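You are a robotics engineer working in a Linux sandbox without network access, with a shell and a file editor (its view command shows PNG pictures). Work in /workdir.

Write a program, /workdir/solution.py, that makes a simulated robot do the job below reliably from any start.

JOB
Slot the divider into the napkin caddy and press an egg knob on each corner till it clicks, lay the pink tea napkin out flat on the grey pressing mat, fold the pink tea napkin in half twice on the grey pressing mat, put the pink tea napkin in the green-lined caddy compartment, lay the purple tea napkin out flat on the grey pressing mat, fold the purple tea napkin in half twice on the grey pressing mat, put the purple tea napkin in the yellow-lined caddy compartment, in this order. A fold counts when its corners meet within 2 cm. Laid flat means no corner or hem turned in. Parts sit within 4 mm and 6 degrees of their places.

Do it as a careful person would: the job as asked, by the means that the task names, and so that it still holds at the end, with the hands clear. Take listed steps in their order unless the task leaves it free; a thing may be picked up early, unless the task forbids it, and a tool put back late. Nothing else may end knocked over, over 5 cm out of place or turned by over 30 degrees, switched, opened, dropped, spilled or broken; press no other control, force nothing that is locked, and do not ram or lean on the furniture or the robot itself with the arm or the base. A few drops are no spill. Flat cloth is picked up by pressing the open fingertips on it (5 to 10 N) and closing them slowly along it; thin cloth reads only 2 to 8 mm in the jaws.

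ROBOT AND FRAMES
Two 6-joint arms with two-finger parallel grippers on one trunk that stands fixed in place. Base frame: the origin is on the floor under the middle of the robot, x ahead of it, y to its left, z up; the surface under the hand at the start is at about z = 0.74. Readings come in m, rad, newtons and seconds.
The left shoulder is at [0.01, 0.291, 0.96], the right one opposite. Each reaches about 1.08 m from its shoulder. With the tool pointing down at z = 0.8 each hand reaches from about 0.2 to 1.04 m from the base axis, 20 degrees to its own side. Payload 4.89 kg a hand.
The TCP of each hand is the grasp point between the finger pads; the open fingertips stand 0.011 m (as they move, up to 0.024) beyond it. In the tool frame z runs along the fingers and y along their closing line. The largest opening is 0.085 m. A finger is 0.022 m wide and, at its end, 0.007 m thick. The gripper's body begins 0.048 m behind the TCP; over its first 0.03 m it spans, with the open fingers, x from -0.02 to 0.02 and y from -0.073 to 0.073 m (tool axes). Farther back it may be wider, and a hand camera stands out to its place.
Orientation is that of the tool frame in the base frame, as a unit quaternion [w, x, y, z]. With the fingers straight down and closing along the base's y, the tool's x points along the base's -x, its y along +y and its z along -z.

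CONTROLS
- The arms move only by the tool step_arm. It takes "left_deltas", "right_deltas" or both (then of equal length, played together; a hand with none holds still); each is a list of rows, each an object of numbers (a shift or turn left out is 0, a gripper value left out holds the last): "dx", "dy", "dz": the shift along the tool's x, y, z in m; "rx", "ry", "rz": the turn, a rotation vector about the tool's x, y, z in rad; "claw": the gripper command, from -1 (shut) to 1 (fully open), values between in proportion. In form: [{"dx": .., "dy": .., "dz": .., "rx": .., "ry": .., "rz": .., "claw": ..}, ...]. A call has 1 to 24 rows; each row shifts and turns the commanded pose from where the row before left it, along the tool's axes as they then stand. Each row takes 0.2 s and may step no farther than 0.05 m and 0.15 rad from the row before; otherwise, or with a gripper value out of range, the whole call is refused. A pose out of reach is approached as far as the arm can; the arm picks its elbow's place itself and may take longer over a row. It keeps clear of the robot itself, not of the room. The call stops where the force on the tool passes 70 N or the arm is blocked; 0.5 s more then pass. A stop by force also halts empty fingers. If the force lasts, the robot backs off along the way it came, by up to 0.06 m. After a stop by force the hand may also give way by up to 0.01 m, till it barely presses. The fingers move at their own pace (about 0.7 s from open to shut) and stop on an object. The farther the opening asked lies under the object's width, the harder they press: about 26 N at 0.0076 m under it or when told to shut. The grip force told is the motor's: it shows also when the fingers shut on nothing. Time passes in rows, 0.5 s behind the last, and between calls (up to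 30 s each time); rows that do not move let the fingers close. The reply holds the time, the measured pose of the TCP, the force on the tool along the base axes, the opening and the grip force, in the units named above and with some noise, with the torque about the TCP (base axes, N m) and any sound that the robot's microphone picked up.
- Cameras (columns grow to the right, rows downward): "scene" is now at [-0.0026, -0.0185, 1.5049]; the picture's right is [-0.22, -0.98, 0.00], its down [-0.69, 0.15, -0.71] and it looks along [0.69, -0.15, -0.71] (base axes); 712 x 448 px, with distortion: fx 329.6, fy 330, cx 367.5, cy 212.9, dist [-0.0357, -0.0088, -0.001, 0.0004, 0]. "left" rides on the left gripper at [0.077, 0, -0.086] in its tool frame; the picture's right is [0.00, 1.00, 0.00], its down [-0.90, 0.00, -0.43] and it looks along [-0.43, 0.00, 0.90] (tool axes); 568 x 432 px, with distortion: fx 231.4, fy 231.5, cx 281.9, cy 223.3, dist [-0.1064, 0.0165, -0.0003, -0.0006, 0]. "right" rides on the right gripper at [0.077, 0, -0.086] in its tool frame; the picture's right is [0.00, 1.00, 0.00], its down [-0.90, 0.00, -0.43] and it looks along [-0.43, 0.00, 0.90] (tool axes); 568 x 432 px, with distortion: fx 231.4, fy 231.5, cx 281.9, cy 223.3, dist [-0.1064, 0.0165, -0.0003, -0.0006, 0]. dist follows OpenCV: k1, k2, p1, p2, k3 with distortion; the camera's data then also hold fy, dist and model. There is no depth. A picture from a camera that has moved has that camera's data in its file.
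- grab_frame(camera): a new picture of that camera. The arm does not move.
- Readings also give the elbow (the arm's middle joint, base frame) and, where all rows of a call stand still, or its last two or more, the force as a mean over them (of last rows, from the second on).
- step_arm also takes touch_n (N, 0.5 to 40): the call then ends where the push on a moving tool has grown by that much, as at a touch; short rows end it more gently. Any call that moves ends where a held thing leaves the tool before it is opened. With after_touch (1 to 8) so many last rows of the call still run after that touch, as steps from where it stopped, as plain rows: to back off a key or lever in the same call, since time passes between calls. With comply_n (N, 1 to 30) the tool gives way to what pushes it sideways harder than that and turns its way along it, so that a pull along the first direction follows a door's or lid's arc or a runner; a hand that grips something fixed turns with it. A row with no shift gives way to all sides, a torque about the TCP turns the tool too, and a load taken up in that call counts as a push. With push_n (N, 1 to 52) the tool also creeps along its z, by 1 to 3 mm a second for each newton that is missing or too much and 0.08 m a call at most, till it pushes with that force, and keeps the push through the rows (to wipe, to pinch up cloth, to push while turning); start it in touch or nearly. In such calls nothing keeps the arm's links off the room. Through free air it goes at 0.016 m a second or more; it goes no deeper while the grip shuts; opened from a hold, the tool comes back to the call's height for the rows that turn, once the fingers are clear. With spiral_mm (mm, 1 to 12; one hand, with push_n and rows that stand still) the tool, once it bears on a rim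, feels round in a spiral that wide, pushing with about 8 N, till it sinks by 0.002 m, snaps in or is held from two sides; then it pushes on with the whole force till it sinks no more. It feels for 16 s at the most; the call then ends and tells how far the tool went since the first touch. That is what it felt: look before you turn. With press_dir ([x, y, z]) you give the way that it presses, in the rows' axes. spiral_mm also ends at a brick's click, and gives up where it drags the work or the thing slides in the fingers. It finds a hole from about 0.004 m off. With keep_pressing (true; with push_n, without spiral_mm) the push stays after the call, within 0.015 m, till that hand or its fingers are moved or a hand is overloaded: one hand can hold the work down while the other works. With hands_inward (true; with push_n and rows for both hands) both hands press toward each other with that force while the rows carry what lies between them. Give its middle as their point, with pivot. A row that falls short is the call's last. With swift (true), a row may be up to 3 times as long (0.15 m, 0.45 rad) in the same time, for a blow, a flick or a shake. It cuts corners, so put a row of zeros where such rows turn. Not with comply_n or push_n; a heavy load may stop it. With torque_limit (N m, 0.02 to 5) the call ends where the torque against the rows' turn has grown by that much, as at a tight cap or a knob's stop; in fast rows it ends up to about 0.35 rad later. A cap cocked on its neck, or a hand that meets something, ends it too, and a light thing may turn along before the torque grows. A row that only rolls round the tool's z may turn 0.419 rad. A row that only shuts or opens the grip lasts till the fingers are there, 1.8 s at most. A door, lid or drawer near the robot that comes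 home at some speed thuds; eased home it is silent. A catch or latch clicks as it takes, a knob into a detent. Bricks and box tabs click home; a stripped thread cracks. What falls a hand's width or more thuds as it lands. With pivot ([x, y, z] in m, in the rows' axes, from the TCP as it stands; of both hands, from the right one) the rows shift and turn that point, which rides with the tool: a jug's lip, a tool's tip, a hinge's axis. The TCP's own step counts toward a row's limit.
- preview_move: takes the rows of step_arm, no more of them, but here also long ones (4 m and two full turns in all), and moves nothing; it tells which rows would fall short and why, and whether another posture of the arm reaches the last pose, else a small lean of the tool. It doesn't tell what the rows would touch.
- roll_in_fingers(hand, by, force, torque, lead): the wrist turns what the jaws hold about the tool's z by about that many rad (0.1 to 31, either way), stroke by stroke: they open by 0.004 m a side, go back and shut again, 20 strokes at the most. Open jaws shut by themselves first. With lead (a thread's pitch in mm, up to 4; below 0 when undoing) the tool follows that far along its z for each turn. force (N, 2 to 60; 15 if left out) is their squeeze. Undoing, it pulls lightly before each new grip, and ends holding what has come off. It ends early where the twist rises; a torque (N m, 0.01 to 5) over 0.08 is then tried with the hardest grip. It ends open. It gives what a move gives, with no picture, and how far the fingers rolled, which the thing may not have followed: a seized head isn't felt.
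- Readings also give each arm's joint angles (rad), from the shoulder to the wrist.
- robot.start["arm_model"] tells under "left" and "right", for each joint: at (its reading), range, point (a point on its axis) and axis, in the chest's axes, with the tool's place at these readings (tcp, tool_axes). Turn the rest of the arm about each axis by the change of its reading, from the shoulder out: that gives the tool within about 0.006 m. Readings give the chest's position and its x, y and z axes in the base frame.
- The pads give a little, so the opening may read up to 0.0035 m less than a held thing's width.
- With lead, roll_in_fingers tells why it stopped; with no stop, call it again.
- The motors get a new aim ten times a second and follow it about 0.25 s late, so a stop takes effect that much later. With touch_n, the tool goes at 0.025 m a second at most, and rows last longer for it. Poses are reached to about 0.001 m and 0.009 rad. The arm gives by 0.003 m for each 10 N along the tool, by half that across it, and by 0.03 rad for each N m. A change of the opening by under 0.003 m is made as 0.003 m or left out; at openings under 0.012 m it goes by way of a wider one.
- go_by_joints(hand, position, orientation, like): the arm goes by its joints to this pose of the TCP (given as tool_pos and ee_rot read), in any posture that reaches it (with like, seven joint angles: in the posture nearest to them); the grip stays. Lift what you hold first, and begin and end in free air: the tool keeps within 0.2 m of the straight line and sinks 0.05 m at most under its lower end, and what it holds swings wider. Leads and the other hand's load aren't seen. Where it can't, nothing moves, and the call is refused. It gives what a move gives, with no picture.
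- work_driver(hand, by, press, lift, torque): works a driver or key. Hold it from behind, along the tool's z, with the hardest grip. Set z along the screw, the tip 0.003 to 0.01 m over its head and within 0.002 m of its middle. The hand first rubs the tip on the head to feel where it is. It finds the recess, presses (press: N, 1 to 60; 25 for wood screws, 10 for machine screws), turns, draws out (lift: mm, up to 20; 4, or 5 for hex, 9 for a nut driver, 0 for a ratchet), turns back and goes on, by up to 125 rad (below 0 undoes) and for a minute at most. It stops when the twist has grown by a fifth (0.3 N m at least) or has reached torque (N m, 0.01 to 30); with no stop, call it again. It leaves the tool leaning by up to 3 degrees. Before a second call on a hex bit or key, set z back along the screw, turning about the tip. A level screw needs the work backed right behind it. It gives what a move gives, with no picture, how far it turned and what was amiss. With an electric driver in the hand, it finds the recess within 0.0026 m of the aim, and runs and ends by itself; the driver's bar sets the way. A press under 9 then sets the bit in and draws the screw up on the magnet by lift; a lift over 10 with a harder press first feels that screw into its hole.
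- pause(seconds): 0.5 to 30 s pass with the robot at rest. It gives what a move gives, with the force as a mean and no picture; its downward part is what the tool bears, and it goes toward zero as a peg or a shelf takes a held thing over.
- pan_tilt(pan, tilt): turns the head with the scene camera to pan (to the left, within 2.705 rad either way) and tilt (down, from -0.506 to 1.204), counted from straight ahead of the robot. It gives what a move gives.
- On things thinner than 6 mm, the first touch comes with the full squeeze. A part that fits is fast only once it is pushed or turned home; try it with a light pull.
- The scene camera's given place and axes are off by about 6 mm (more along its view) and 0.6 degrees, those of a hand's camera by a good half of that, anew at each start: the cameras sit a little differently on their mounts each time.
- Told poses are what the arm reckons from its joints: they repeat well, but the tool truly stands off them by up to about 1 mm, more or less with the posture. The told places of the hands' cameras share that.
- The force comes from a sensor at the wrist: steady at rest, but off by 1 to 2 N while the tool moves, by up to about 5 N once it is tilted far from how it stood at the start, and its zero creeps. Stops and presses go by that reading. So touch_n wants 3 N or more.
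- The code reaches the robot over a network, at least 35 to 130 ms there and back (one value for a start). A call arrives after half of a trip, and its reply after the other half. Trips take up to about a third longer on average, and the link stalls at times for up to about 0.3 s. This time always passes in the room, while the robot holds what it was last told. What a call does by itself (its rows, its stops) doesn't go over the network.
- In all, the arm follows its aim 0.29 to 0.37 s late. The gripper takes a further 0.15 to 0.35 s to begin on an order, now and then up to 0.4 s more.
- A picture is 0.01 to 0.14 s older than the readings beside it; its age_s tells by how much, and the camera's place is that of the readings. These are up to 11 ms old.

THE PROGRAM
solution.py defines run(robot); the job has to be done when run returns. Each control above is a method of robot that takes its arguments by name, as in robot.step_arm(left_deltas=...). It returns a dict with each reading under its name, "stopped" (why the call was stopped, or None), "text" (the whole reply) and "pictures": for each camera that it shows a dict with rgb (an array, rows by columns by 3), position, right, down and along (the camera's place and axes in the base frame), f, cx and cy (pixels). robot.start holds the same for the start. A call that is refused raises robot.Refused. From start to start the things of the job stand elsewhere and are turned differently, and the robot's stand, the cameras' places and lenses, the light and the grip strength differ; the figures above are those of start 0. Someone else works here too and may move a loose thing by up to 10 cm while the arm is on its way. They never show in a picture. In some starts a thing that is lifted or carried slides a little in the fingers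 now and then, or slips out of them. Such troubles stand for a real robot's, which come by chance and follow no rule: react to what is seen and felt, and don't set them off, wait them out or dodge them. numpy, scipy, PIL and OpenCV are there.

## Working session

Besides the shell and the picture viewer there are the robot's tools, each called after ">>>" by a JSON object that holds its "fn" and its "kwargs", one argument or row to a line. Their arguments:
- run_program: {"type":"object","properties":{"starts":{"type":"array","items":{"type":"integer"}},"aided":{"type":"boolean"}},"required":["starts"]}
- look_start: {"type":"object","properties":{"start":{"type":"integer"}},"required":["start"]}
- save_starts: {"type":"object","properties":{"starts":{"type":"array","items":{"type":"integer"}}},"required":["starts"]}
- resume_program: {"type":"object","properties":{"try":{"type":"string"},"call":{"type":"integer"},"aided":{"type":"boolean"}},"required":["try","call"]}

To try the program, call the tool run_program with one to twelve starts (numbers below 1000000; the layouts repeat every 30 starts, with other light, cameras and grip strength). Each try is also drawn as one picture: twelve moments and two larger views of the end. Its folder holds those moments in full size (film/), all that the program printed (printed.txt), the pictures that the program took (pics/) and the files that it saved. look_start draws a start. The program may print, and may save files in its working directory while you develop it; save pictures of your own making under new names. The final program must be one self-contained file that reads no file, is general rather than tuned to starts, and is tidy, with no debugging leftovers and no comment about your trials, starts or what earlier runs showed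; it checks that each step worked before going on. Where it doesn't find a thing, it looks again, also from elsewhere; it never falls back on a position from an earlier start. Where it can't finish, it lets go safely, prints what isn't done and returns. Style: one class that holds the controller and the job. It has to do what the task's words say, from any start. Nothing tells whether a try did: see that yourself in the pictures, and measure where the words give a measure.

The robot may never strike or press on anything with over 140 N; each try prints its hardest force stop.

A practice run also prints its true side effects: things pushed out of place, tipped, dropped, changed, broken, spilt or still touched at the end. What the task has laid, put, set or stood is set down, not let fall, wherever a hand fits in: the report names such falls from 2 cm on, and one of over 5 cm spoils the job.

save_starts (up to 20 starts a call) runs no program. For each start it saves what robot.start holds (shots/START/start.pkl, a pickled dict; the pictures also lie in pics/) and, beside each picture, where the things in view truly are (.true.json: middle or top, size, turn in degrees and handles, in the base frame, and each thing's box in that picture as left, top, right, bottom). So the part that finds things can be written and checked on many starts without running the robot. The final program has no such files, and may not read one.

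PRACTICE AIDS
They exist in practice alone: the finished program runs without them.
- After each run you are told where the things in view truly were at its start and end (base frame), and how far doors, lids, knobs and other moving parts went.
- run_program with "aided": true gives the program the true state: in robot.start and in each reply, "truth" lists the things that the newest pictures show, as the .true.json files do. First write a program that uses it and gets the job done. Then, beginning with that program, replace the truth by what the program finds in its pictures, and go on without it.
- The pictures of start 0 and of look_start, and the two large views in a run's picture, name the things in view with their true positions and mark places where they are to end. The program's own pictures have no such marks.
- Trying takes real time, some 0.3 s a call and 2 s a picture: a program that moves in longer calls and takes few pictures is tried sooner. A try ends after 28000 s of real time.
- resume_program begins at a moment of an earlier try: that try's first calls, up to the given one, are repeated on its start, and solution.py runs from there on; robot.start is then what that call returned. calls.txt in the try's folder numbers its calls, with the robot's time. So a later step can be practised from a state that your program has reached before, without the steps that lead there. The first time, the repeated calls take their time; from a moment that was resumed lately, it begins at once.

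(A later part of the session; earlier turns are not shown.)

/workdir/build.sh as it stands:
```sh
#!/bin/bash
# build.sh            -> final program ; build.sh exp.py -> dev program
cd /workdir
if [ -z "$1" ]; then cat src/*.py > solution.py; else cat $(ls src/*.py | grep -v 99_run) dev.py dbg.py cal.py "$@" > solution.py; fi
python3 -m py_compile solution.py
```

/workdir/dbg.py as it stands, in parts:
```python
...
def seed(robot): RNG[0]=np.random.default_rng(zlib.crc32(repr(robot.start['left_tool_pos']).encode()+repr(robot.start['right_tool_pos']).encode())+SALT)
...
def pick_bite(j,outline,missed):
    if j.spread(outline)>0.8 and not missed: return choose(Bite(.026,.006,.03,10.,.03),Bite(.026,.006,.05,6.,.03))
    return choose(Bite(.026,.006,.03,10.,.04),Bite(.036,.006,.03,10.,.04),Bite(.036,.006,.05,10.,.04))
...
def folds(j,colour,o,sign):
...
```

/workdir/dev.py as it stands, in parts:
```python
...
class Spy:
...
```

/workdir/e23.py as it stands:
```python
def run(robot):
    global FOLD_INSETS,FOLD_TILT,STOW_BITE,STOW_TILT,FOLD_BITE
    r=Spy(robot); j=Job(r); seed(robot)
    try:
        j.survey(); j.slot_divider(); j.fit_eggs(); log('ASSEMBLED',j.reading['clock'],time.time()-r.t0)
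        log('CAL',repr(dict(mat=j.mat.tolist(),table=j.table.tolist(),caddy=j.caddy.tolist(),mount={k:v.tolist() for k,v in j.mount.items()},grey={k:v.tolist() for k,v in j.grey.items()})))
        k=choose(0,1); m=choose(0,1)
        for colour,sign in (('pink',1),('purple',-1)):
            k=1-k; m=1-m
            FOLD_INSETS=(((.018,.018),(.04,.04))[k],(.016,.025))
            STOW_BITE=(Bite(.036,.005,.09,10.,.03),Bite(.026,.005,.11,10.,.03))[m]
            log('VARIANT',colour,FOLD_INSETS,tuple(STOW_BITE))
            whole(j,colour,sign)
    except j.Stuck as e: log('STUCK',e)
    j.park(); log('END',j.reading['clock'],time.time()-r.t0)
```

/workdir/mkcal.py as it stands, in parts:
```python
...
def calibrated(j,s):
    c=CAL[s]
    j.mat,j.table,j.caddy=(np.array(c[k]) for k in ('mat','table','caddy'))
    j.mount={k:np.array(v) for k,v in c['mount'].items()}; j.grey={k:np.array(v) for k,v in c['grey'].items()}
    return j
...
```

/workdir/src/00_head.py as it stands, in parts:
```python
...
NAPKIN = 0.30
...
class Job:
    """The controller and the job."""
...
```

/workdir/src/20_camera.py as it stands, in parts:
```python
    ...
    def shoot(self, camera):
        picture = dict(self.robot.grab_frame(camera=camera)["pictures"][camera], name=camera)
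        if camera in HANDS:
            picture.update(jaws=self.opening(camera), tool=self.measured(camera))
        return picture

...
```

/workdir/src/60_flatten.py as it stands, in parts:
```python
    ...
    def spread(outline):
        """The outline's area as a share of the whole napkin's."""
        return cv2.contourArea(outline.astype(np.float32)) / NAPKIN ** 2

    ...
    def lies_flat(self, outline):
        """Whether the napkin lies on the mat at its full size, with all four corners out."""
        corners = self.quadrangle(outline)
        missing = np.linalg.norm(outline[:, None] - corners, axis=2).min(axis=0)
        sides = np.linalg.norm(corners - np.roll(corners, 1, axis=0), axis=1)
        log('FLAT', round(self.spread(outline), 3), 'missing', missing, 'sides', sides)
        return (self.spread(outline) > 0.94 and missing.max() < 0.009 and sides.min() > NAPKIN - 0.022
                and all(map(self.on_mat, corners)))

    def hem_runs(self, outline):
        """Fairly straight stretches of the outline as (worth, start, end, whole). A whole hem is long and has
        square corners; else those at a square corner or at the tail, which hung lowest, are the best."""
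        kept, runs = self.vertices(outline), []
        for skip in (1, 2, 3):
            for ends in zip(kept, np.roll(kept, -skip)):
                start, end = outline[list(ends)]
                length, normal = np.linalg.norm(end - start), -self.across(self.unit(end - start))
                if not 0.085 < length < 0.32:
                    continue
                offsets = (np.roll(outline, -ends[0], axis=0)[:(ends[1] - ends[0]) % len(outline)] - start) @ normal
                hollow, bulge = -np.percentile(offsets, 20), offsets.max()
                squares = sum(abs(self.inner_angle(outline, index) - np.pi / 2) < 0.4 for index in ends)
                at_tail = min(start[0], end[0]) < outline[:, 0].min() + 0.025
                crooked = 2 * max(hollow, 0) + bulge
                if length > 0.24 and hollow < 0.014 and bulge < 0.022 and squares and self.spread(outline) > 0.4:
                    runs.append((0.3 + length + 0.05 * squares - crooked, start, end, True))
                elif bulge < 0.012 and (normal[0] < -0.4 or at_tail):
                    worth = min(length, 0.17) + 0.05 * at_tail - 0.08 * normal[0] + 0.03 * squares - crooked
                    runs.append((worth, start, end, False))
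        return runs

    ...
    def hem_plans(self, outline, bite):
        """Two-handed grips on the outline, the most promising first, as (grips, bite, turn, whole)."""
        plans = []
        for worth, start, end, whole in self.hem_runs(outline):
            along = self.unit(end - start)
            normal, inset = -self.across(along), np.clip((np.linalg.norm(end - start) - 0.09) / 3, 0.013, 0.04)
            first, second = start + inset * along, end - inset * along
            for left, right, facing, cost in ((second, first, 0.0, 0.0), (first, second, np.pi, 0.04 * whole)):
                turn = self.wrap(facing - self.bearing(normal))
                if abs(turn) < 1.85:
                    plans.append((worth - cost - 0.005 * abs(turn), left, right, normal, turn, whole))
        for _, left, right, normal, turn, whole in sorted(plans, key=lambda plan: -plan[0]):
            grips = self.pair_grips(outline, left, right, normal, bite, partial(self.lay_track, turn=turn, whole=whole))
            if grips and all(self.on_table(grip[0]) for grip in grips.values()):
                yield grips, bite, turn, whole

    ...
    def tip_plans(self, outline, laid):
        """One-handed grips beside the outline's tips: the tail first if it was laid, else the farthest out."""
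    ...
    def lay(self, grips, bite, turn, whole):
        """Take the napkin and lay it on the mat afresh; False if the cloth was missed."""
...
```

```bash
cd /workdir && python3 - <<'E'
p='src/60_flatten.py'; s=open(p).read()
s=s.replace('''                if length > 0.24 and hollow < 0.014 and bulge < 0.022 and squares and self.spread(outline) > 0.4:
                    runs.append((0.3 + length + 0.05 * squares - crooked, start, end, True))
''','''                likely = squares == 2 or (squares and self.spread(outline) > 0.4)
                if likely and length > 0.24 and hollow < 0.014 and bulge < 0.01 + 0.011 * squares:
                    runs.append((0.3 + length + 0.05 * squares - crooked - 0.04 * (normal[0] > 0.7), start, end, True))
''').replace("self.spread(outline) > 0.94 and missing.max() < 0.009 and sides.min() > NAPKIN - 0.022","self.spread(outline) > 0.95 and missing.max() < 0.009 and sides.min() > NAPKIN - 0.017")
open(p,'w').write(s)
E
cat > e21.py <<'E'
def run(robot):
    r=Spy(robot); j=calibrated(Job(r),7); j.shoot('scene'); seed(robot)
    sq=np.vstack([np.linspace(a,b,300) for a,b in zip([[.5,-.2],[.8,-.2],[.8,.1],[.5,.1]],[[.8,-.2],[.8,.1],[.5,.1],[.5,-.2]])])
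    t=time.time(); p=next(j.hem_plans(sq,pick_bite(j,sq,[]))); print(j.lies_flat(sq),p,time.time()-t); print(j.lay(*p)); print(j.lay(*next(j.tip_plans(sq,True))))
    j.trailing_corners=lambda c,n: np.array([[.5,.1],[.5,-.2]]); j.locate_caddy=lambda:0
    os=iter([sq*[.5,1]+[.25,0],sq*.5+[.3,0],sq*.5]); j.see_napkin=lambda c,n: next(os)
    folds(j,'pink',sq,1)
E
./build.sh e21.py && python3 fake.py 7 && tail -3 /tmp/log.txt | cut -c1-200; ./build.sh e23.py
```

```text
True ({'left': (array([ 0.76, -0.2 ]), array([ 0., -1.]), np.float64(-3.141592653589793), np.float64(-0.15)), 'right': (array([ 0.54, -0.2 ]), array([ 0., -1.]), np.float64(0.0), np.int64(0))}, Bite(width=0.026, gap=0.006, roll=0.03, force=10.0, hover=0.03), 1.5707963267948966, True) 0.015743017196655273
True
True
  . t=0.0/0 n1 r 0.8102 -0.4370 0.7874 f+0.0+0.0+0.0 o15.0 g0  ['']
  . t=0.0/0 n2 r 0.8110 -0.4405 0.8272 f+0.0+0.0+0.0 o15.0 g0  ['']
DRAW 7 pink spread 0.25 None {} ()
```

```bash
cd /workdir && sed -i 's/worth - cost - 0.005 \* abs(turn)/worth - cost - 0.01 * max(turn, 0)/' src/60_flatten.py && ./build.sh e23.py
```

```text
(no output)
```

>>> {"fn": "run_program", "kwargs": {
  "starts": [0,1,2,5,7,8,13,17,20,24,27,28],
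  "aided": true
}}

```text
start 0: the program ran to its end; ended at 759 s after 400 calls; force stops 0; side effects: none; picture: runs/045_start0/film.png
truly, at the start (base frame, m): napkin caddy middle [0.802, -0.688, 0.76], turned 112.0 degrees; caddy divider middle [0.772, -0.32, 0.771], turned -90.0 degrees; egg knob middle [0.674, -0.368, 0.76], turned -83.0 degrees; egg knob middle [0.857, -0.403, 0.76], turned -33.0 degrees; egg knob middle [0.615, -0.31, 0.76], turned 168.0 degrees; egg knob middle [0.827, -0.196, 0.76], turned -70.0 degrees; tea napkin middle [0.609, 0.068, 0.763], its own corners [[0.644, 0.151, 0.741], [0.631, 0.048, 0.741], [0.604, -0.032, 0.742], [0.643, 0.07, 0.794]], 17% lying open; grey pressing mat top [0.703, -0.308, 0.745], turned -90.0 degrees; green-lined caddy compartment top [0.892, -0.652, 0.748], turned 112.0 degrees; tea napkin middle [0.905, 0.035, 0.754], its own corners [[0.802, 0.122, 0.749], [0.829, 0.036, 0.742], [1.003, -0.017, 0.741], [0.987, 0.09, 0.741]], 31% lying open; yellow-lined caddy compartment top [0.713, -0.723, 0.748], turned 112.0 degrees
truly, at the end (base frame, m): napkin caddy middle [0.802, -0.688, 0.76], turned 112.0 degrees; caddy divider middle [0.802, -0.688, 0.778], turned -68.0 degrees; egg knob middle [1.015, -0.692, 0.788], turned -97.0 degrees; egg knob middle [0.589, -0.683, 0.788], turned -76.0 degrees; egg knob middle [0.953, -0.537, 0.788], turned 168.0 degrees; tea napkin middle [0.585, -0.318, 0.748], its own corners [[0.512, -0.459, 0.747], [0.521, -0.453, 0.758], [0.507, -0.177, 0.743], [0.521, -0.173, 0.747]], 49% lying open; grey pressing mat top [0.703, -0.308, 0.745], turned -90.0 degrees; green-lined caddy compartment top [0.891, -0.652, 0.748], turned 112.0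 degrees; tea napkin middle [0.905, 0.035, 0.754], its own corners [[0.802, 0.122, 0.749], [0.829, 0.036, 0.742], [1.003, -0.017, 0.741], [0.987, 0.09, 0.741]], 31% lying open; yellow-lined caddy compartment top [0.713, -0.723, 0.748], turned 112.0 degrees; twig nest middle [0.64, 0.64, 0.747], turned -90.0 degrees; twig nest middle [0.725, 0.64, 0.747], turned -90.0 degrees

start 1: the program ran to its end; ended at 633 s after 313 calls; force stops 0; side effects: none; picture: runs/045_start1/film.png
truly, at the start (base frame, m): napkin caddy middle [0.735, -0.41, 0.76], turned 103.0 degrees; caddy divider middle [0.626, -0.058, 0.771], turned -107.0 degrees; egg knob middle [0.527, -0.169, 0.76], turned -25.0 degrees; egg knob middle [0.458, 0.077, 0.76], turned 8.0 degrees; egg knob middle [0.41, -0.016, 0.76], turned 54.0 degrees; egg knob middle [0.504, -0.08, 0.76], turned -94.0 degrees; tea napkin middle [0.468, 0.323, 0.756], its own corners [[0.513, 0.409, 0.742], [0.477, 0.322, 0.741], [0.428, 0.212, 0.741], [0.498, 0.331, 0.762]], 18% lying open; grey pressing mat top [0.553, -0.058, 0.745], turned -90.0 degrees; green-lined caddy compartment top [0.828, -0.389, 0.748], turned 103.0 degrees; tea napkin middle [0.73, 0.24, 0.756], its own corners [[0.617, 0.238, 0.756], [0.694, 0.216, 0.741], [0.834, 0.196, 0.741], [0.72, 0.296, 0.769]], 23% lying open; yellow-lined caddy compartment top [0.641, -0.431, 0.748], turned 103.0 degrees
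truly, at the end (base frame, m): napkin caddy middle [0.735, -0.41, 0.76], turned 103.0 degrees; caddy divider middle [0.735, -0.409, 0.778], turned -77.0 degrees; egg knob middle [0.562, -0.535, 0.788], turned -64.0 degrees; egg knob middle [0.945, -0.448, 0.788], turned -45.0 degrees; egg knob middle [0.907, -0.284, 0.788], turned 20.0 degrees; egg knob middle [0.525, -0.371, 0.788], turned -120.0 degrees; tea napkin middle [0.53, -0.062, 0.747], its own corners [[0.387, 0.087, 0.748], [0.386, -0.207, 0.752], [0.67, -0.205, 0.75], [0.672, 0.075, 0.749]], 95% lying open; grey pressing mat top [0.553, -0.058, 0.745], turned -90.0 degrees; green-lined caddy compartment top [0.828, -0.388, 0.748], turned 103.0 degrees; tea napkin middle [0.73, 0.24, 0.756], its own corners [[0.617, 0.238, 0.756], [0.694, 0.216, 0.741], [0.834, 0.196, 0.741], [0.72, 0.296, 0.769]], 23% lying open; yellow-lined caddy compartment top [0.641, -0.431, 0.748], turned 103.0 degrees

start 2: the program ran to its end; ended at 985 s after 481 calls; force stops 0; side effects: none; picture: runs/045_start2/film.png
truly, at the start (base frame, m): napkin caddy middle [0.704, -0.336, 0.76], turned -97.0 degrees; caddy divider middle [0.677, -0.044, 0.771], turned -86.0 degrees; egg knob middle [0.633, -0.05, 0.76], turned 84.0 degrees; egg knob middle [0.46, 0.0, 0.76], turned 44.0 degrees; egg knob middle [0.568, -0.091, 0.76], turned 28.0 degrees; egg knob middle [0.632, 0.128, 0.76], turned -126.0 degrees; tea napkin middle [0.491, 0.344, 0.76], its own corners [[0.537, 0.441, 0.742], [0.51, 0.34, 0.741], [0.443, 0.229, 0.741], [0.511, 0.358, 0.785]], 20% lying open; grey pressing mat top [0.603, -0.008, 0.745], turned -90.0 degrees; green-lined caddy compartment top [0.609, -0.324, 0.748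], turned -97.0 degrees; tea napkin middle [0.789, 0.329, 0.757], its own corners [[0.682, 0.341, 0.752], [0.764, 0.299, 0.741], [0.88, 0.268, 0.741], [0.781, 0.383, 0.741]], 19% lying open; yellow-lined caddy compartment top [0.8, -0.347, 0.748], turned -97.0 degrees
truly, at the end (base frame, m): napkin caddy middle [0.705, -0.335, 0.76], turned -97.0 degrees; caddy divider middle [0.705, -0.336, 0.778], turned -97.0 degrees; egg knob middle [0.889, -0.443, 0.788], turned 58.0 degrees; egg knob middle [0.5, -0.395, 0.788], turned -14.0 degrees; egg knob middle [0.521, -0.228, 0.788], turned 11.0 degrees; egg knob middle [0.91, -0.276, 0.788], turned -159.0 degrees; tea napkin middle [0.616, -0.301, 0.764], its own corners [[0.692, -0.221, 0.78], [0.56, -0.211, 0.78], [0.594, -0.206, 0.779], [0.657, -0.228, 0.78]], 25% lying open; grey pressing mat top [0.603, -0.008, 0.745], turned -90.0 degrees; green-lined caddy compartment top [0.61, -0.324, 0.748], turned -97.0 degrees; tea napkin middle [0.539, -0.021, 0.749], its own corners [[0.467, -0.076, 0.754], [0.473, -0.106, 0.746], [0.482, -0.086, 0.75], [0.499, -0.085, 0.747]], 28% lying open; yellow-lined caddy compartment top [0.8, -0.347, 0.748], turned -97.0 degrees

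start 5: the program ran to its end; ended at 451 s after 259 calls; force stops 0; side effects: none; picture: runs/045_start5/film.png
truly, at the start (base frame, m): napkin caddy middle [0.627, -0.412, 0.76], turned -102.0 degrees; caddy divider middle [0.54, -0.044, 0.771], turned -64.0 degrees; egg knob middle [0.643, -0.139, 0.76], turned -11.0 degrees; egg knob middle [0.729, -0.2, 0.76], turned 160.0 degrees; egg knob middle [0.658, -0.044, 0.76], turned 97.0 degrees; egg knob middle [0.744, -0.068, 0.76], turned 7.0 degrees; tea napkin middle [0.48, 0.282, 0.757], its own corners [[0.512, 0.38, 0.742], [0.544, 0.253, 0.741], [0.471, 0.176, 0.741], [0.405, 0.271, 0.778]], 26% lying open; grey pressing mat top [0.603, -0.058, 0.745], turned -90.0 degrees; green-lined caddy compartment top [0.533, -0.392, 0.748], turned -102.0 degrees; tea napkin middle [0.754, 0.24, 0.754], its own corners [[0.632, 0.3, 0.742], [0.681, 0.228, 0.755], [0.853, 0.229, 0.741], [0.837, 0.328, 0.741]], 32% lying open; yellow-lined caddy compartment top [0.721, -0.432, 0.748], turned -102.0 degrees
truly, at the end (base frame, m): napkin caddy middle [0.627, -0.412, 0.76], turned -102.0 degrees; caddy divider middle [0.628, -0.413, 0.778], turned -102.0 degrees; egg knob middle [0.453, -0.289, 0.788], turned 72.0 degrees; egg knob middle [0.837, -0.37, 0.788], turned -15.0 degrees; tea napkin middle [0.491, -0.067, 0.749], its own corners [[0.42, 0.078, 0.75], [0.416, 0.077, 0.754], [0.458, -0.207, 0.748], [0.441, -0.203, 0.745]], 47% lying open; grey pressing mat top [0.603, -0.058, 0.745], turned -90.0 degrees; tea napkin middle [0.754, 0.24, 0.754], its own corners [[0.632, 0.3, 0.742], [0.681, 0.228, 0.755], [0.853, 0.229, 0.741], [0.837, 0.328, 0.741]], 32% lying open; bud vase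 middle [0.97, 0.59, 0.815], turned -70.0 degrees

start 7: the program ran to its end; ended at 784 s after 393 calls; force stops 0; side effects: none; picture: runs/045_start7/film.png
truly, at the start (base frame, m): napkin caddy middle [0.704, -0.407, 0.76], turned 103.0 degrees; caddy divider middle [0.697, -0.124, 0.771], turned -79.0 degrees; egg knob middle [0.781, -0.016, 0.76], turned -84.0 degrees; egg knob middle [0.523, 0.014, 0.76], turned 85.0 degrees; egg knob middle [0.519, -0.042, 0.76], turned 164.0 degrees; egg knob middle [0.612, -0.158, 0.76], turned -159.0 degrees; tea napkin middle [0.534, 0.286, 0.762], its own corners [[0.551, 0.381, 0.741], [0.557, 0.276, 0.74], [0.502, 0.181, 0.741], [0.556, 0.292, 0.795]], 18% lying open; grey pressing mat top [0.653, -0.058, 0.745], turned -90.0 degrees; green-lined caddy compartment top [0.798, -0.385, 0.748], turned 103.0 degrees; tea napkin middle [0.823, 0.264, 0.755], its own corners [[0.704, 0.305, 0.751], [0.734, 0.247, 0.747], [0.946, 0.23, 0.741], [0.855, 0.38, 0.744]], 30% lying open; yellow-lined caddy compartment top [0.611, -0.429, 0.748], turned 103.0 degrees
truly, at the end (base frame, m): napkin caddy middle [0.705, -0.407, 0.76], turned 103.0 degrees; caddy divider middle [0.705, -0.408, 0.778], turned -77.0 degrees; egg knob middle [0.533, -0.534, 0.788], turned -136.0 degrees; egg knob middle [0.915, -0.444, 0.788], turned 44.0 degrees; egg knob middle [0.876, -0.281, 0.788], turned 143.0 degrees; egg knob middle [0.495, -0.37, 0.788], turned 171.0 degrees; tea napkin middle [0.793, -0.362, 0.761], its own corners [[0.793, -0.278, 0.77], [0.828, -0.238, 0.752], [0.709, -0.335, 0.749], [0.716, -0.353, 0.75]], 30% lying open; grey pressing mat top [0.653, -0.058, 0.745], turned -90.0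 degrees; green-lined caddy compartment top [0.798, -0.385, 0.748], turned 103.0 degrees; tea napkin middle [0.5, 0.079, 0.761], its own corners [[0.573, 0.134, 0.754], [0.618, 0.086, 0.746], [0.466, 0.052, 0.749], [0.486, -0.007, 0.746]], 22% lying open; yellow-lined caddy compartment top [0.611, -0.429, 0.748], turned 103.0 degrees

start 8: the program ran to its end; ended at 223 s after 126 calls; force stops 0; side effects: none; picture: runs/045_start8/film.png
truly, at the start (base frame, m): napkin caddy middle [0.845, -0.401, 0.76], turned 92.0 degrees; caddy divider middle [0.823, 0.006, 0.771], turned -96.0 degrees; egg knob middle [0.717, 0.025, 0.76], turned 67.0 degrees; egg knob middle [0.678, 0.097, 0.76], turned 24.0 degrees; egg knob middle [0.763, -0.105, 0.76], turned 166.0 degrees; egg knob middle [0.621, 0.057, 0.76], turned -18.0 degrees; tea napkin middle [0.634, 0.342, 0.757], its own corners [[0.671, 0.433, 0.741], [0.647, 0.339, 0.74], [0.599, 0.23, 0.741], [0.677, 0.348, 0.776]], 19% lying open; grey pressing mat top [0.753, -0.008, 0.745], turned -90.0 degrees; green-lined caddy compartment top [0.941, -0.397, 0.748], turned 92.0 degrees; tea napkin middle [0.899, 0.343, 0.756], its own corners [[0.782, 0.336, 0.751], [0.851, 0.311, 0.747], [1.008, 0.371, 0.741], [0.856, 0.45, 0.742]], 28% lying open; yellow-lined caddy compartment top [0.749, -0.405, 0.748], turned 92.0 degrees
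truly, at the end (base frame, m): napkin caddy middle [0.845, -0.401, 0.76], turned 92.0 degrees; caddy divider middle [0.845, -0.401, 0.778], turned -88.0 degrees; egg knob middle [0.717, 0.025, 0.76], turned 67.0 degrees; egg knob middle [0.678, 0.097, 0.76], turned 24.0 degrees; egg knob middle [0.763, -0.105, 0.76], turned 166.0 degrees; egg knob middle [0.622, 0.059, 0.76], turned -6.0 degrees; tea napkin middle [0.634, 0.342, 0.757], its own corners [[0.671, 0.433, 0.741], [0.647, 0.339, 0.74], [0.599, 0.23, 0.741], [0.677, 0.348, 0.776]], 19% lying open; grey pressing mat top [0.753, -0.008, 0.745], turned -90.0 degrees; green-lined caddy compartment top [0.941, -0.397, 0.748], turned 92.0 degrees; tea napkin middle [0.899, 0.343, 0.756], its own corners [[0.782, 0.336, 0.751], [0.851, 0.311, 0.747], [1.008, 0.371, 0.741], [0.856, 0.45, 0.742]], 28% lying open; yellow-lined caddy compartment top [0.749, -0.405, 0.748], turned 92.0 degrees

start 13: the program ran to its end; ended at 998 s after 464 calls; force stops 0; side effects: none; picture: runs/045_start13/film.png
truly, at the start (base frame, m): napkin caddy middle [0.895, -0.465, 0.76], turned -81.0 degrees; caddy divider middle [0.81, -0.212, 0.771], turned -89.0 degrees; egg knob middle [0.734, -0.165, 0.76], turned -4.0 degrees; egg knob middle [0.657, -0.118, 0.76], turned -159.0 degrees; egg knob middle [0.656, -0.212, 0.76], turned 10.0 degrees; egg knob middle [0.879, -0.218, 0.76], turned -106.0 degrees; tea napkin middle [0.615, 0.203, 0.759], its own corners [[0.631, 0.309, 0.745], [0.652, 0.184, 0.741], [0.594, 0.086, 0.741], [0.58, 0.136, 0.767]], 21% lying open; grey pressing mat top [0.753, -0.158, 0.745], turned -90.0 degrees; green-lined caddy compartment top [0.8, -0.48, 0.748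], turned -81.0 degrees; tea napkin middle [0.898, 0.156, 0.756], its own corners [[0.797, 0.238, 0.755], [0.843, 0.17, 0.741], [0.996, 0.114, 0.741], [0.98, 0.231, 0.741]], 29% lying open; yellow-lined caddy compartment top [0.989, -0.45, 0.748], turned -81.0 degrees
truly, at the end (base frame, m): napkin caddy middle [0.895, -0.466, 0.76], turned -81.0 degrees; caddy divider middle [0.895, -0.465, 0.778], turned -81.0 degrees; egg knob middle [1.102, -0.519, 0.788], turned -28.0 degrees; egg knob middle [0.688, -0.413, 0.788], turned 170.0 degrees; egg knob middle [0.714, -0.579, 0.788], turned -25.0 degrees; egg knob middle [1.076, -0.353, 0.788], turned -136.0 degrees; tea napkin middle [0.805, -0.458, 0.761], its own corners [[0.792, -0.381, 0.776], [0.746, -0.374, 0.783], [0.824, -0.385, 0.777], [0.848, -0.383, 0.758]], 26% lying open; grey pressing mat top [0.753, -0.158, 0.745], turned -90.0 degrees; green-lined caddy compartment top [0.8, -0.481, 0.748], turned -81.0 degrees; tea napkin middle [0.68, -0.119, 0.752], its own corners [[0.632, -0.238, 0.747], [0.633, -0.247, 0.751], [0.581, -0.003, 0.755], [0.72, -0.024, 0.752]], 40% lying open; yellow-lined caddy compartment top [0.99, -0.451, 0.748], turned -81.0 degrees

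start 17: the program ran to its end; ended at 600 s after 300 calls; force stops 0; side effects: none; picture: runs/045_start17/film.png
truly, at the start (base frame, m): napkin caddy middle [0.569, -0.325, 0.76], turned -94.0 degrees; caddy divider middle [0.645, -0.012, 0.771], turned -92.0 degrees; egg knob middle [0.469, 0.046, 0.76], turned 61.0 degrees; egg knob middle [0.491, -0.088, 0.76], turned -34.0 degrees; egg knob middle [0.686, -0.087, 0.76], turned -167.0 degrees; egg knob middle [0.603, -0.046, 0.76], turned 126.0 degrees; tea napkin middle [0.432, 0.314, 0.754], its own corners [[0.523, 0.384, 0.741], [0.508, 0.295, 0.741], [0.307, 0.254, 0.732], [0.397, 0.367, 0.741]], 27% lying open; grey pressing mat top [0.553, -0.008, 0.745], turned -90.0 degrees; green-lined caddy compartment top [0.473, -0.319, 0.748], turned -94.0 degrees; tea napkin middle [0.704, 0.364, 0.755], its own corners [[0.576, 0.395, 0.741], [0.668, 0.358, 0.74], [0.795, 0.286, 0.748], [0.76, 0.462, 0.741]], 30% lying open; yellow-lined caddy compartment top [0.664, -0.331, 0.748], turned -94.0 degrees
truly, at the end (base frame, m): napkin caddy middle [0.569, -0.325, 0.76], turned -94.0 degrees; caddy divider middle [0.568, -0.325, 0.778], turned -94.0 degrees; egg knob middle [0.367, -0.396, 0.788], turned 5.0 degrees; egg knob middle [0.379, -0.228, 0.788], turned -50.0 degrees; egg knob middle [0.77, -0.255, 0.788], turned -178.0 degrees; egg knob middle [0.759, -0.423, 0.788], turned 95.0 degrees; tea napkin middle [0.528, -0.008, 0.747], its own corners [[0.679, -0.145, 0.746], [0.649, 0.116, 0.748], [0.377, 0.133, 0.753], [0.39, -0.157, 0.746]], 96% lying open; grey pressing mat top [0.553, -0.008, 0.745], turned -90.0 degrees; green-lined caddy compartment top [0.473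, -0.319, 0.748], turned -94.0 degrees; tea napkin middle [0.704, 0.364, 0.755], its own corners [[0.576, 0.395, 0.741], [0.668, 0.358, 0.74], [0.795, 0.286, 0.748], [0.76, 0.462, 0.741]], 30% lying open; yellow-lined caddy compartment top [0.664, -0.332, 0.748], turned -94.0 degrees

start 20: the program ran to its end; ended at 720 s after 408 calls; force stops 0; side effects: none; picture: runs/045_start20/film.png
truly, at the start (base frame, m): napkin caddy middle [0.647, -0.512, 0.76], turned -87.0 degrees; caddy divider middle [0.674, -0.09, 0.771], turned -108.0 degrees; egg knob middle [0.531, 0.033, 0.76], turned 29.0 degrees; egg knob middle [0.676, -0.233, 0.76], turned 152.0 degrees; egg knob middle [0.603, -0.125, 0.76], turned 124.0 degrees; egg knob middle [0.513, -0.228, 0.76], turned -20.0 degrees; tea napkin middle [0.491, 0.241, 0.757], its own corners [[0.534, 0.334, 0.741], [0.52, 0.202, 0.741], [0.439, 0.129, 0.741], [0.502, 0.244, 0.78]], 20% lying open; grey pressing mat top [0.603, -0.108, 0.745], turned -90.0 degrees; green-lined caddy compartment top [0.551, -0.517, 0.748], turned -87.0 degrees; tea napkin middle [0.69, 0.252, 0.759], its own corners [[0.584, 0.289, 0.751], [0.656, 0.243, 0.741], [0.777, 0.166, 0.741], [0.678, 0.301, 0.753]], 21% lying open; yellow-lined caddy compartment top [0.743, -0.507, 0.748], turned -87.0 degrees
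truly, at the end (base frame, m): napkin caddy middle [0.647, -0.512, 0.76], turned -87.0 degrees; caddy divider middle [0.647, -0.513, 0.778], turned -87.0 degrees; egg knob middle [0.839, -0.418, 0.788], turned 134.0 degrees; egg knob middle [0.456, -0.606, 0.788], turned -80.0 degrees; tea napkin middle [0.49, -0.098, 0.748], its own corners [[0.43, 0.049, 0.749], [0.42, -0.239, 0.754], [0.398, -0.229, 0.741], [0.428, 0.047, 0.754]], 49% lying open; grey pressing mat top [0.603, -0.108, 0.745], turned -90.0 degrees; tea napkin middle [0.69, 0.252, 0.759], its own corners [[0.584, 0.289, 0.751], [0.656, 0.243, 0.741], [0.777, 0.166, 0.741], [0.678, 0.301, 0.753]], 21% lying open; bud vase middle [0.97, 0.54, 0.815], turned -70.0 degrees

start 24: the program ran to its end; ended at 336 s after 207 calls; force stops 1, the hardest at 70 N; side effects: nc knob3 on the floor; picture: runs/045_start24/film.png
truly, at the start (base frame, m): napkin caddy middle [0.766, -0.554, 0.76], turned 92.0 degrees; caddy divider middle [0.702, -0.156, 0.771], turned -79.0 degrees; egg knob middle [0.606, -0.204, 0.76], turned 106.0 degrees; egg knob middle [0.579, -0.28, 0.76], turned -77.0 degrees; egg knob middle [0.762, -0.245, 0.76], turned -38.0 degrees; egg knob middle [0.668, -0.379, 0.751], turned 15.0 degrees; tea napkin middle [0.536, 0.211, 0.758], its own corners [[0.613, 0.267, 0.747], [0.552, 0.209, 0.741], [0.466, 0.124, 0.741], [0.571, 0.193, 0.781]], 18% lying open; grey pressing mat top [0.653, -0.158, 0.745], turned -90.0 degrees; green-lined caddy compartment top [0.862, -0.55, 0.748], turned 92.0 degrees; tea napkin middle [0.798, 0.151, 0.754], its own corners [[0.706, 0.251, 0.744], [0.759, 0.179, 0.743], [0.9, 0.095, 0.741], [0.842, 0.205, 0.757]],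 29% lying open; yellow-lined caddy compartment top [0.67, -0.558, 0.748], turned 92.0 degrees
truly, at the end (base frame, m): napkin caddy middle [0.762, -0.549, 0.76], turned 91.0 degrees; caddy divider middle [0.762, -0.548, 0.778], turned -89.0 degrees; egg knob middle [0.956, -0.461, 0.788], turned 87.0 degrees; egg knob middle [0.96, -0.629, 0.788], turned -130.0 degrees; egg knob middle [0.564, -0.469, 0.788], turned -59.0 degrees; egg knob middle [0.033, -0.534, 0.011], turned -60.0 degrees; tea napkin middle [0.536, 0.211, 0.758], its own corners [[0.613, 0.267, 0.747], [0.552, 0.209, 0.741], [0.466, 0.124, 0.741], [0.571, 0.193, 0.781]], 18% lying open; grey pressing mat top [0.653, -0.158, 0.745], turned -90.0 degrees; green-lined caddy compartment top [0.858, -0.547, 0.748], turned 91.0 degrees; tea napkin middle [0.798, 0.151, 0.754], its own corners [[0.706, 0.251, 0.744], [0.759, 0.179, 0.743], [0.9, 0.095, 0.741], [0.842, 0.205, 0.757]], 29% lying open; yellow-lined caddy compartment top [0.666, -0.551, 0.748], turned 91.0 degrees

start 27: the program ran to its end; ended at 613 s after 303 calls; force stops 0; side effects: none; picture: runs/045_start27/film.png
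truly, at the start (base frame, m): napkin caddy middle [0.757, -0.3, 0.76], turned 94.0 degrees; caddy divider middle [0.736, -0.011, 0.771], turned -96.0 degrees; egg knob middle [0.572, 0.181, 0.76], turned 124.0 degrees; egg knob middle [0.648, -0.065, 0.76], turned 154.0 degrees; egg knob middle [0.677, 0.09, 0.76], turned 122.0 degrees; egg knob middle [0.51, 0.11, 0.76], turned 97.0 degrees; tea napkin middle [0.522, 0.389, 0.759], its own corners [[0.567, 0.475, 0.741], [0.532, 0.386, 0.74], [0.483, 0.273, 0.741], [0.565, 0.366, 0.77]], 18% lying open; grey pressing mat top [0.653, 0.042, 0.745], turned -90.0 degrees; green-lined caddy compartment top [0.853, -0.294, 0.748], turned 94.0 degrees; tea napkin middle [0.8, 0.393, 0.758], its own corners [[0.688, 0.393, 0.744], [0.752, 0.346, 0.741], [0.902, 0.35, 0.741], [0.778, 0.498, 0.745]], 26% lying open; yellow-lined caddy compartment top [0.661, -0.306, 0.748], turned 94.0 degrees
truly, at the end (base frame, m): napkin caddy middle [0.758, -0.3, 0.76], turned 94.0 degrees; caddy divider middle [0.759, -0.3, 0.778], turned -86.0 degrees; egg knob middle [0.96, -0.371, 0.788], turned 78.0 degrees; egg knob middle [0.557, -0.229, 0.788], turned 152.0 degrees; egg knob middle [0.568, -0.397, 0.788], turned 81.0 degrees; egg knob middle [0.948, -0.203, 0.788], turned 68.0 degrees; tea napkin middle [0.632, 0.048, 0.747], its own corners [[0.774, -0.103, 0.752], [0.778, 0.181, 0.746], [0.49, 0.202, 0.746], [0.491, -0.089, 0.746]], 97% lying open; grey pressing mat top [0.653, 0.042, 0.745], turned -90.0 degrees; green-lined caddy compartment top [0.854, -0.294, 0.748], turned 94.0 degrees; tea napkin middle [0.8, 0.393, 0.758], its own corners [[0.688, 0.393, 0.744], [0.752, 0.346, 0.741], [0.902, 0.35, 0.741],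 [0.778, 0.498, 0.745]], 26% lying open; yellow-lined caddy compartment top [0.663, -0.306, 0.748], turned 94.0 degrees

start 28: the program ran to its end; ended at 130 s after 58 calls; force stops 0; side effects: none; picture: runs/045_start28/film.png
truly, at the start (base frame, m): napkin caddy middle [0.85, -0.475, 0.76], turned -68.0 degrees; caddy divider middle [0.759, -0.119, 0.771], turned -86.0 degrees; egg knob middle [0.721, 0.029, 0.76], turned -76.0 degrees; egg knob middle [0.714, -0.182, 0.76], turned -83.0 degrees; egg knob middle [0.885, -0.118, 0.76], turned 108.0 degrees; egg knob middle [0.707, -0.235, 0.76], turned 162.0 degrees; tea napkin middle [0.651, 0.235, 0.758], its own corners [[0.735, 0.304, 0.745], [0.664, 0.225, 0.741], [0.573, 0.163, 0.741], [0.657, 0.213, 0.757]], 18% lying open; grey pressing mat top [0.753, -0.108, 0.745], turned -90.0 degrees; green-lined caddy compartment top [0.761, -0.51, 0.748], turned -68.0 degrees; tea napkin middle [0.892, 0.148, 0.755], its own corners [[0.796, 0.236, 0.741], [0.839, 0.149, 0.741], [0.99, 0.09, 0.741], [0.97, 0.197, 0.741]], 29% lying open; yellow-lined caddy compartment top [0.94, -0.44, 0.748], turned -68.0 degrees
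truly, at the end (base frame, m): napkin caddy middle [0.85, -0.475, 0.76], turned -68.0 degrees; caddy divider middle [0.819, -0.456, 0.768], turned -69.0 degrees; egg knob middle [0.721, 0.029, 0.76], turned -76.0 degrees; egg knob middle [0.714, -0.182, 0.76], turned -83.0 degrees; egg knob middle [0.885, -0.118, 0.76], turned 108.0 degrees; egg knob middle [0.707, -0.235, 0.76], turned 162.0 degrees; tea napkin middle [0.651, 0.235, 0.758], its own corners [[0.735, 0.304, 0.745], [0.664, 0.225, 0.741], [0.573, 0.163, 0.741], [0.657, 0.213, 0.757]], 18% lying open; grey pressing mat top [0.753, -0.108, 0.745], turned -90.0 degrees; green-lined caddy compartment top [0.761, -0.51, 0.748], turned -68.0 degrees; tea napkin middle [0.892, 0.148, 0.755], its own corners [[0.796, 0.236, 0.741], [0.839, 0.149, 0.741], [0.99, 0.09, 0.741], [0.97, 0.197, 0.741]], 29% lying open; yellow-lined caddy compartment top [0.94, -0.44, 0.748], turned -68.0 degrees
```

```bash
cd /workdir; ls; wc -l src/*.py
```

```text
__pycache__
build.sh
cal.py
cam.py
col.py
dbg.py
dev.py
devlib.py
e1.py
e10.py
e11.py
e12.py
e13.py
e14.py
e15.py
e16.py
e17.py
e18.py
e19.py
e2.py
e20.py
e21.py
e22.py
e23.py
e3.py
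e4.py
e5.py
e6.py
e7.py
e8.py
e9.py
fake.py
grips.py
last.sh
lg.sh
lib8.py
lib9.py
log.txt
mkcal.py
mont.py
off.py
off2.py
pics
runs
shots
solution.py
src
start0
sum.sh
t1.py
t10.py
t2.py
t3.py
t4.py
t5.py
t6.py
t7.py
t8.py
t9.py
tmp
truth.py
   86 src/00_head.py
  189 src/10_motion.py
  209 src/20_camera.py
  122 src/30_survey.py
  240 src/40_assembly.py
  183 src/50_cloth.py
  156 src/60_flatten.py
   89 src/70_fold.py
    3 src/99_run.py
 1277 total
```

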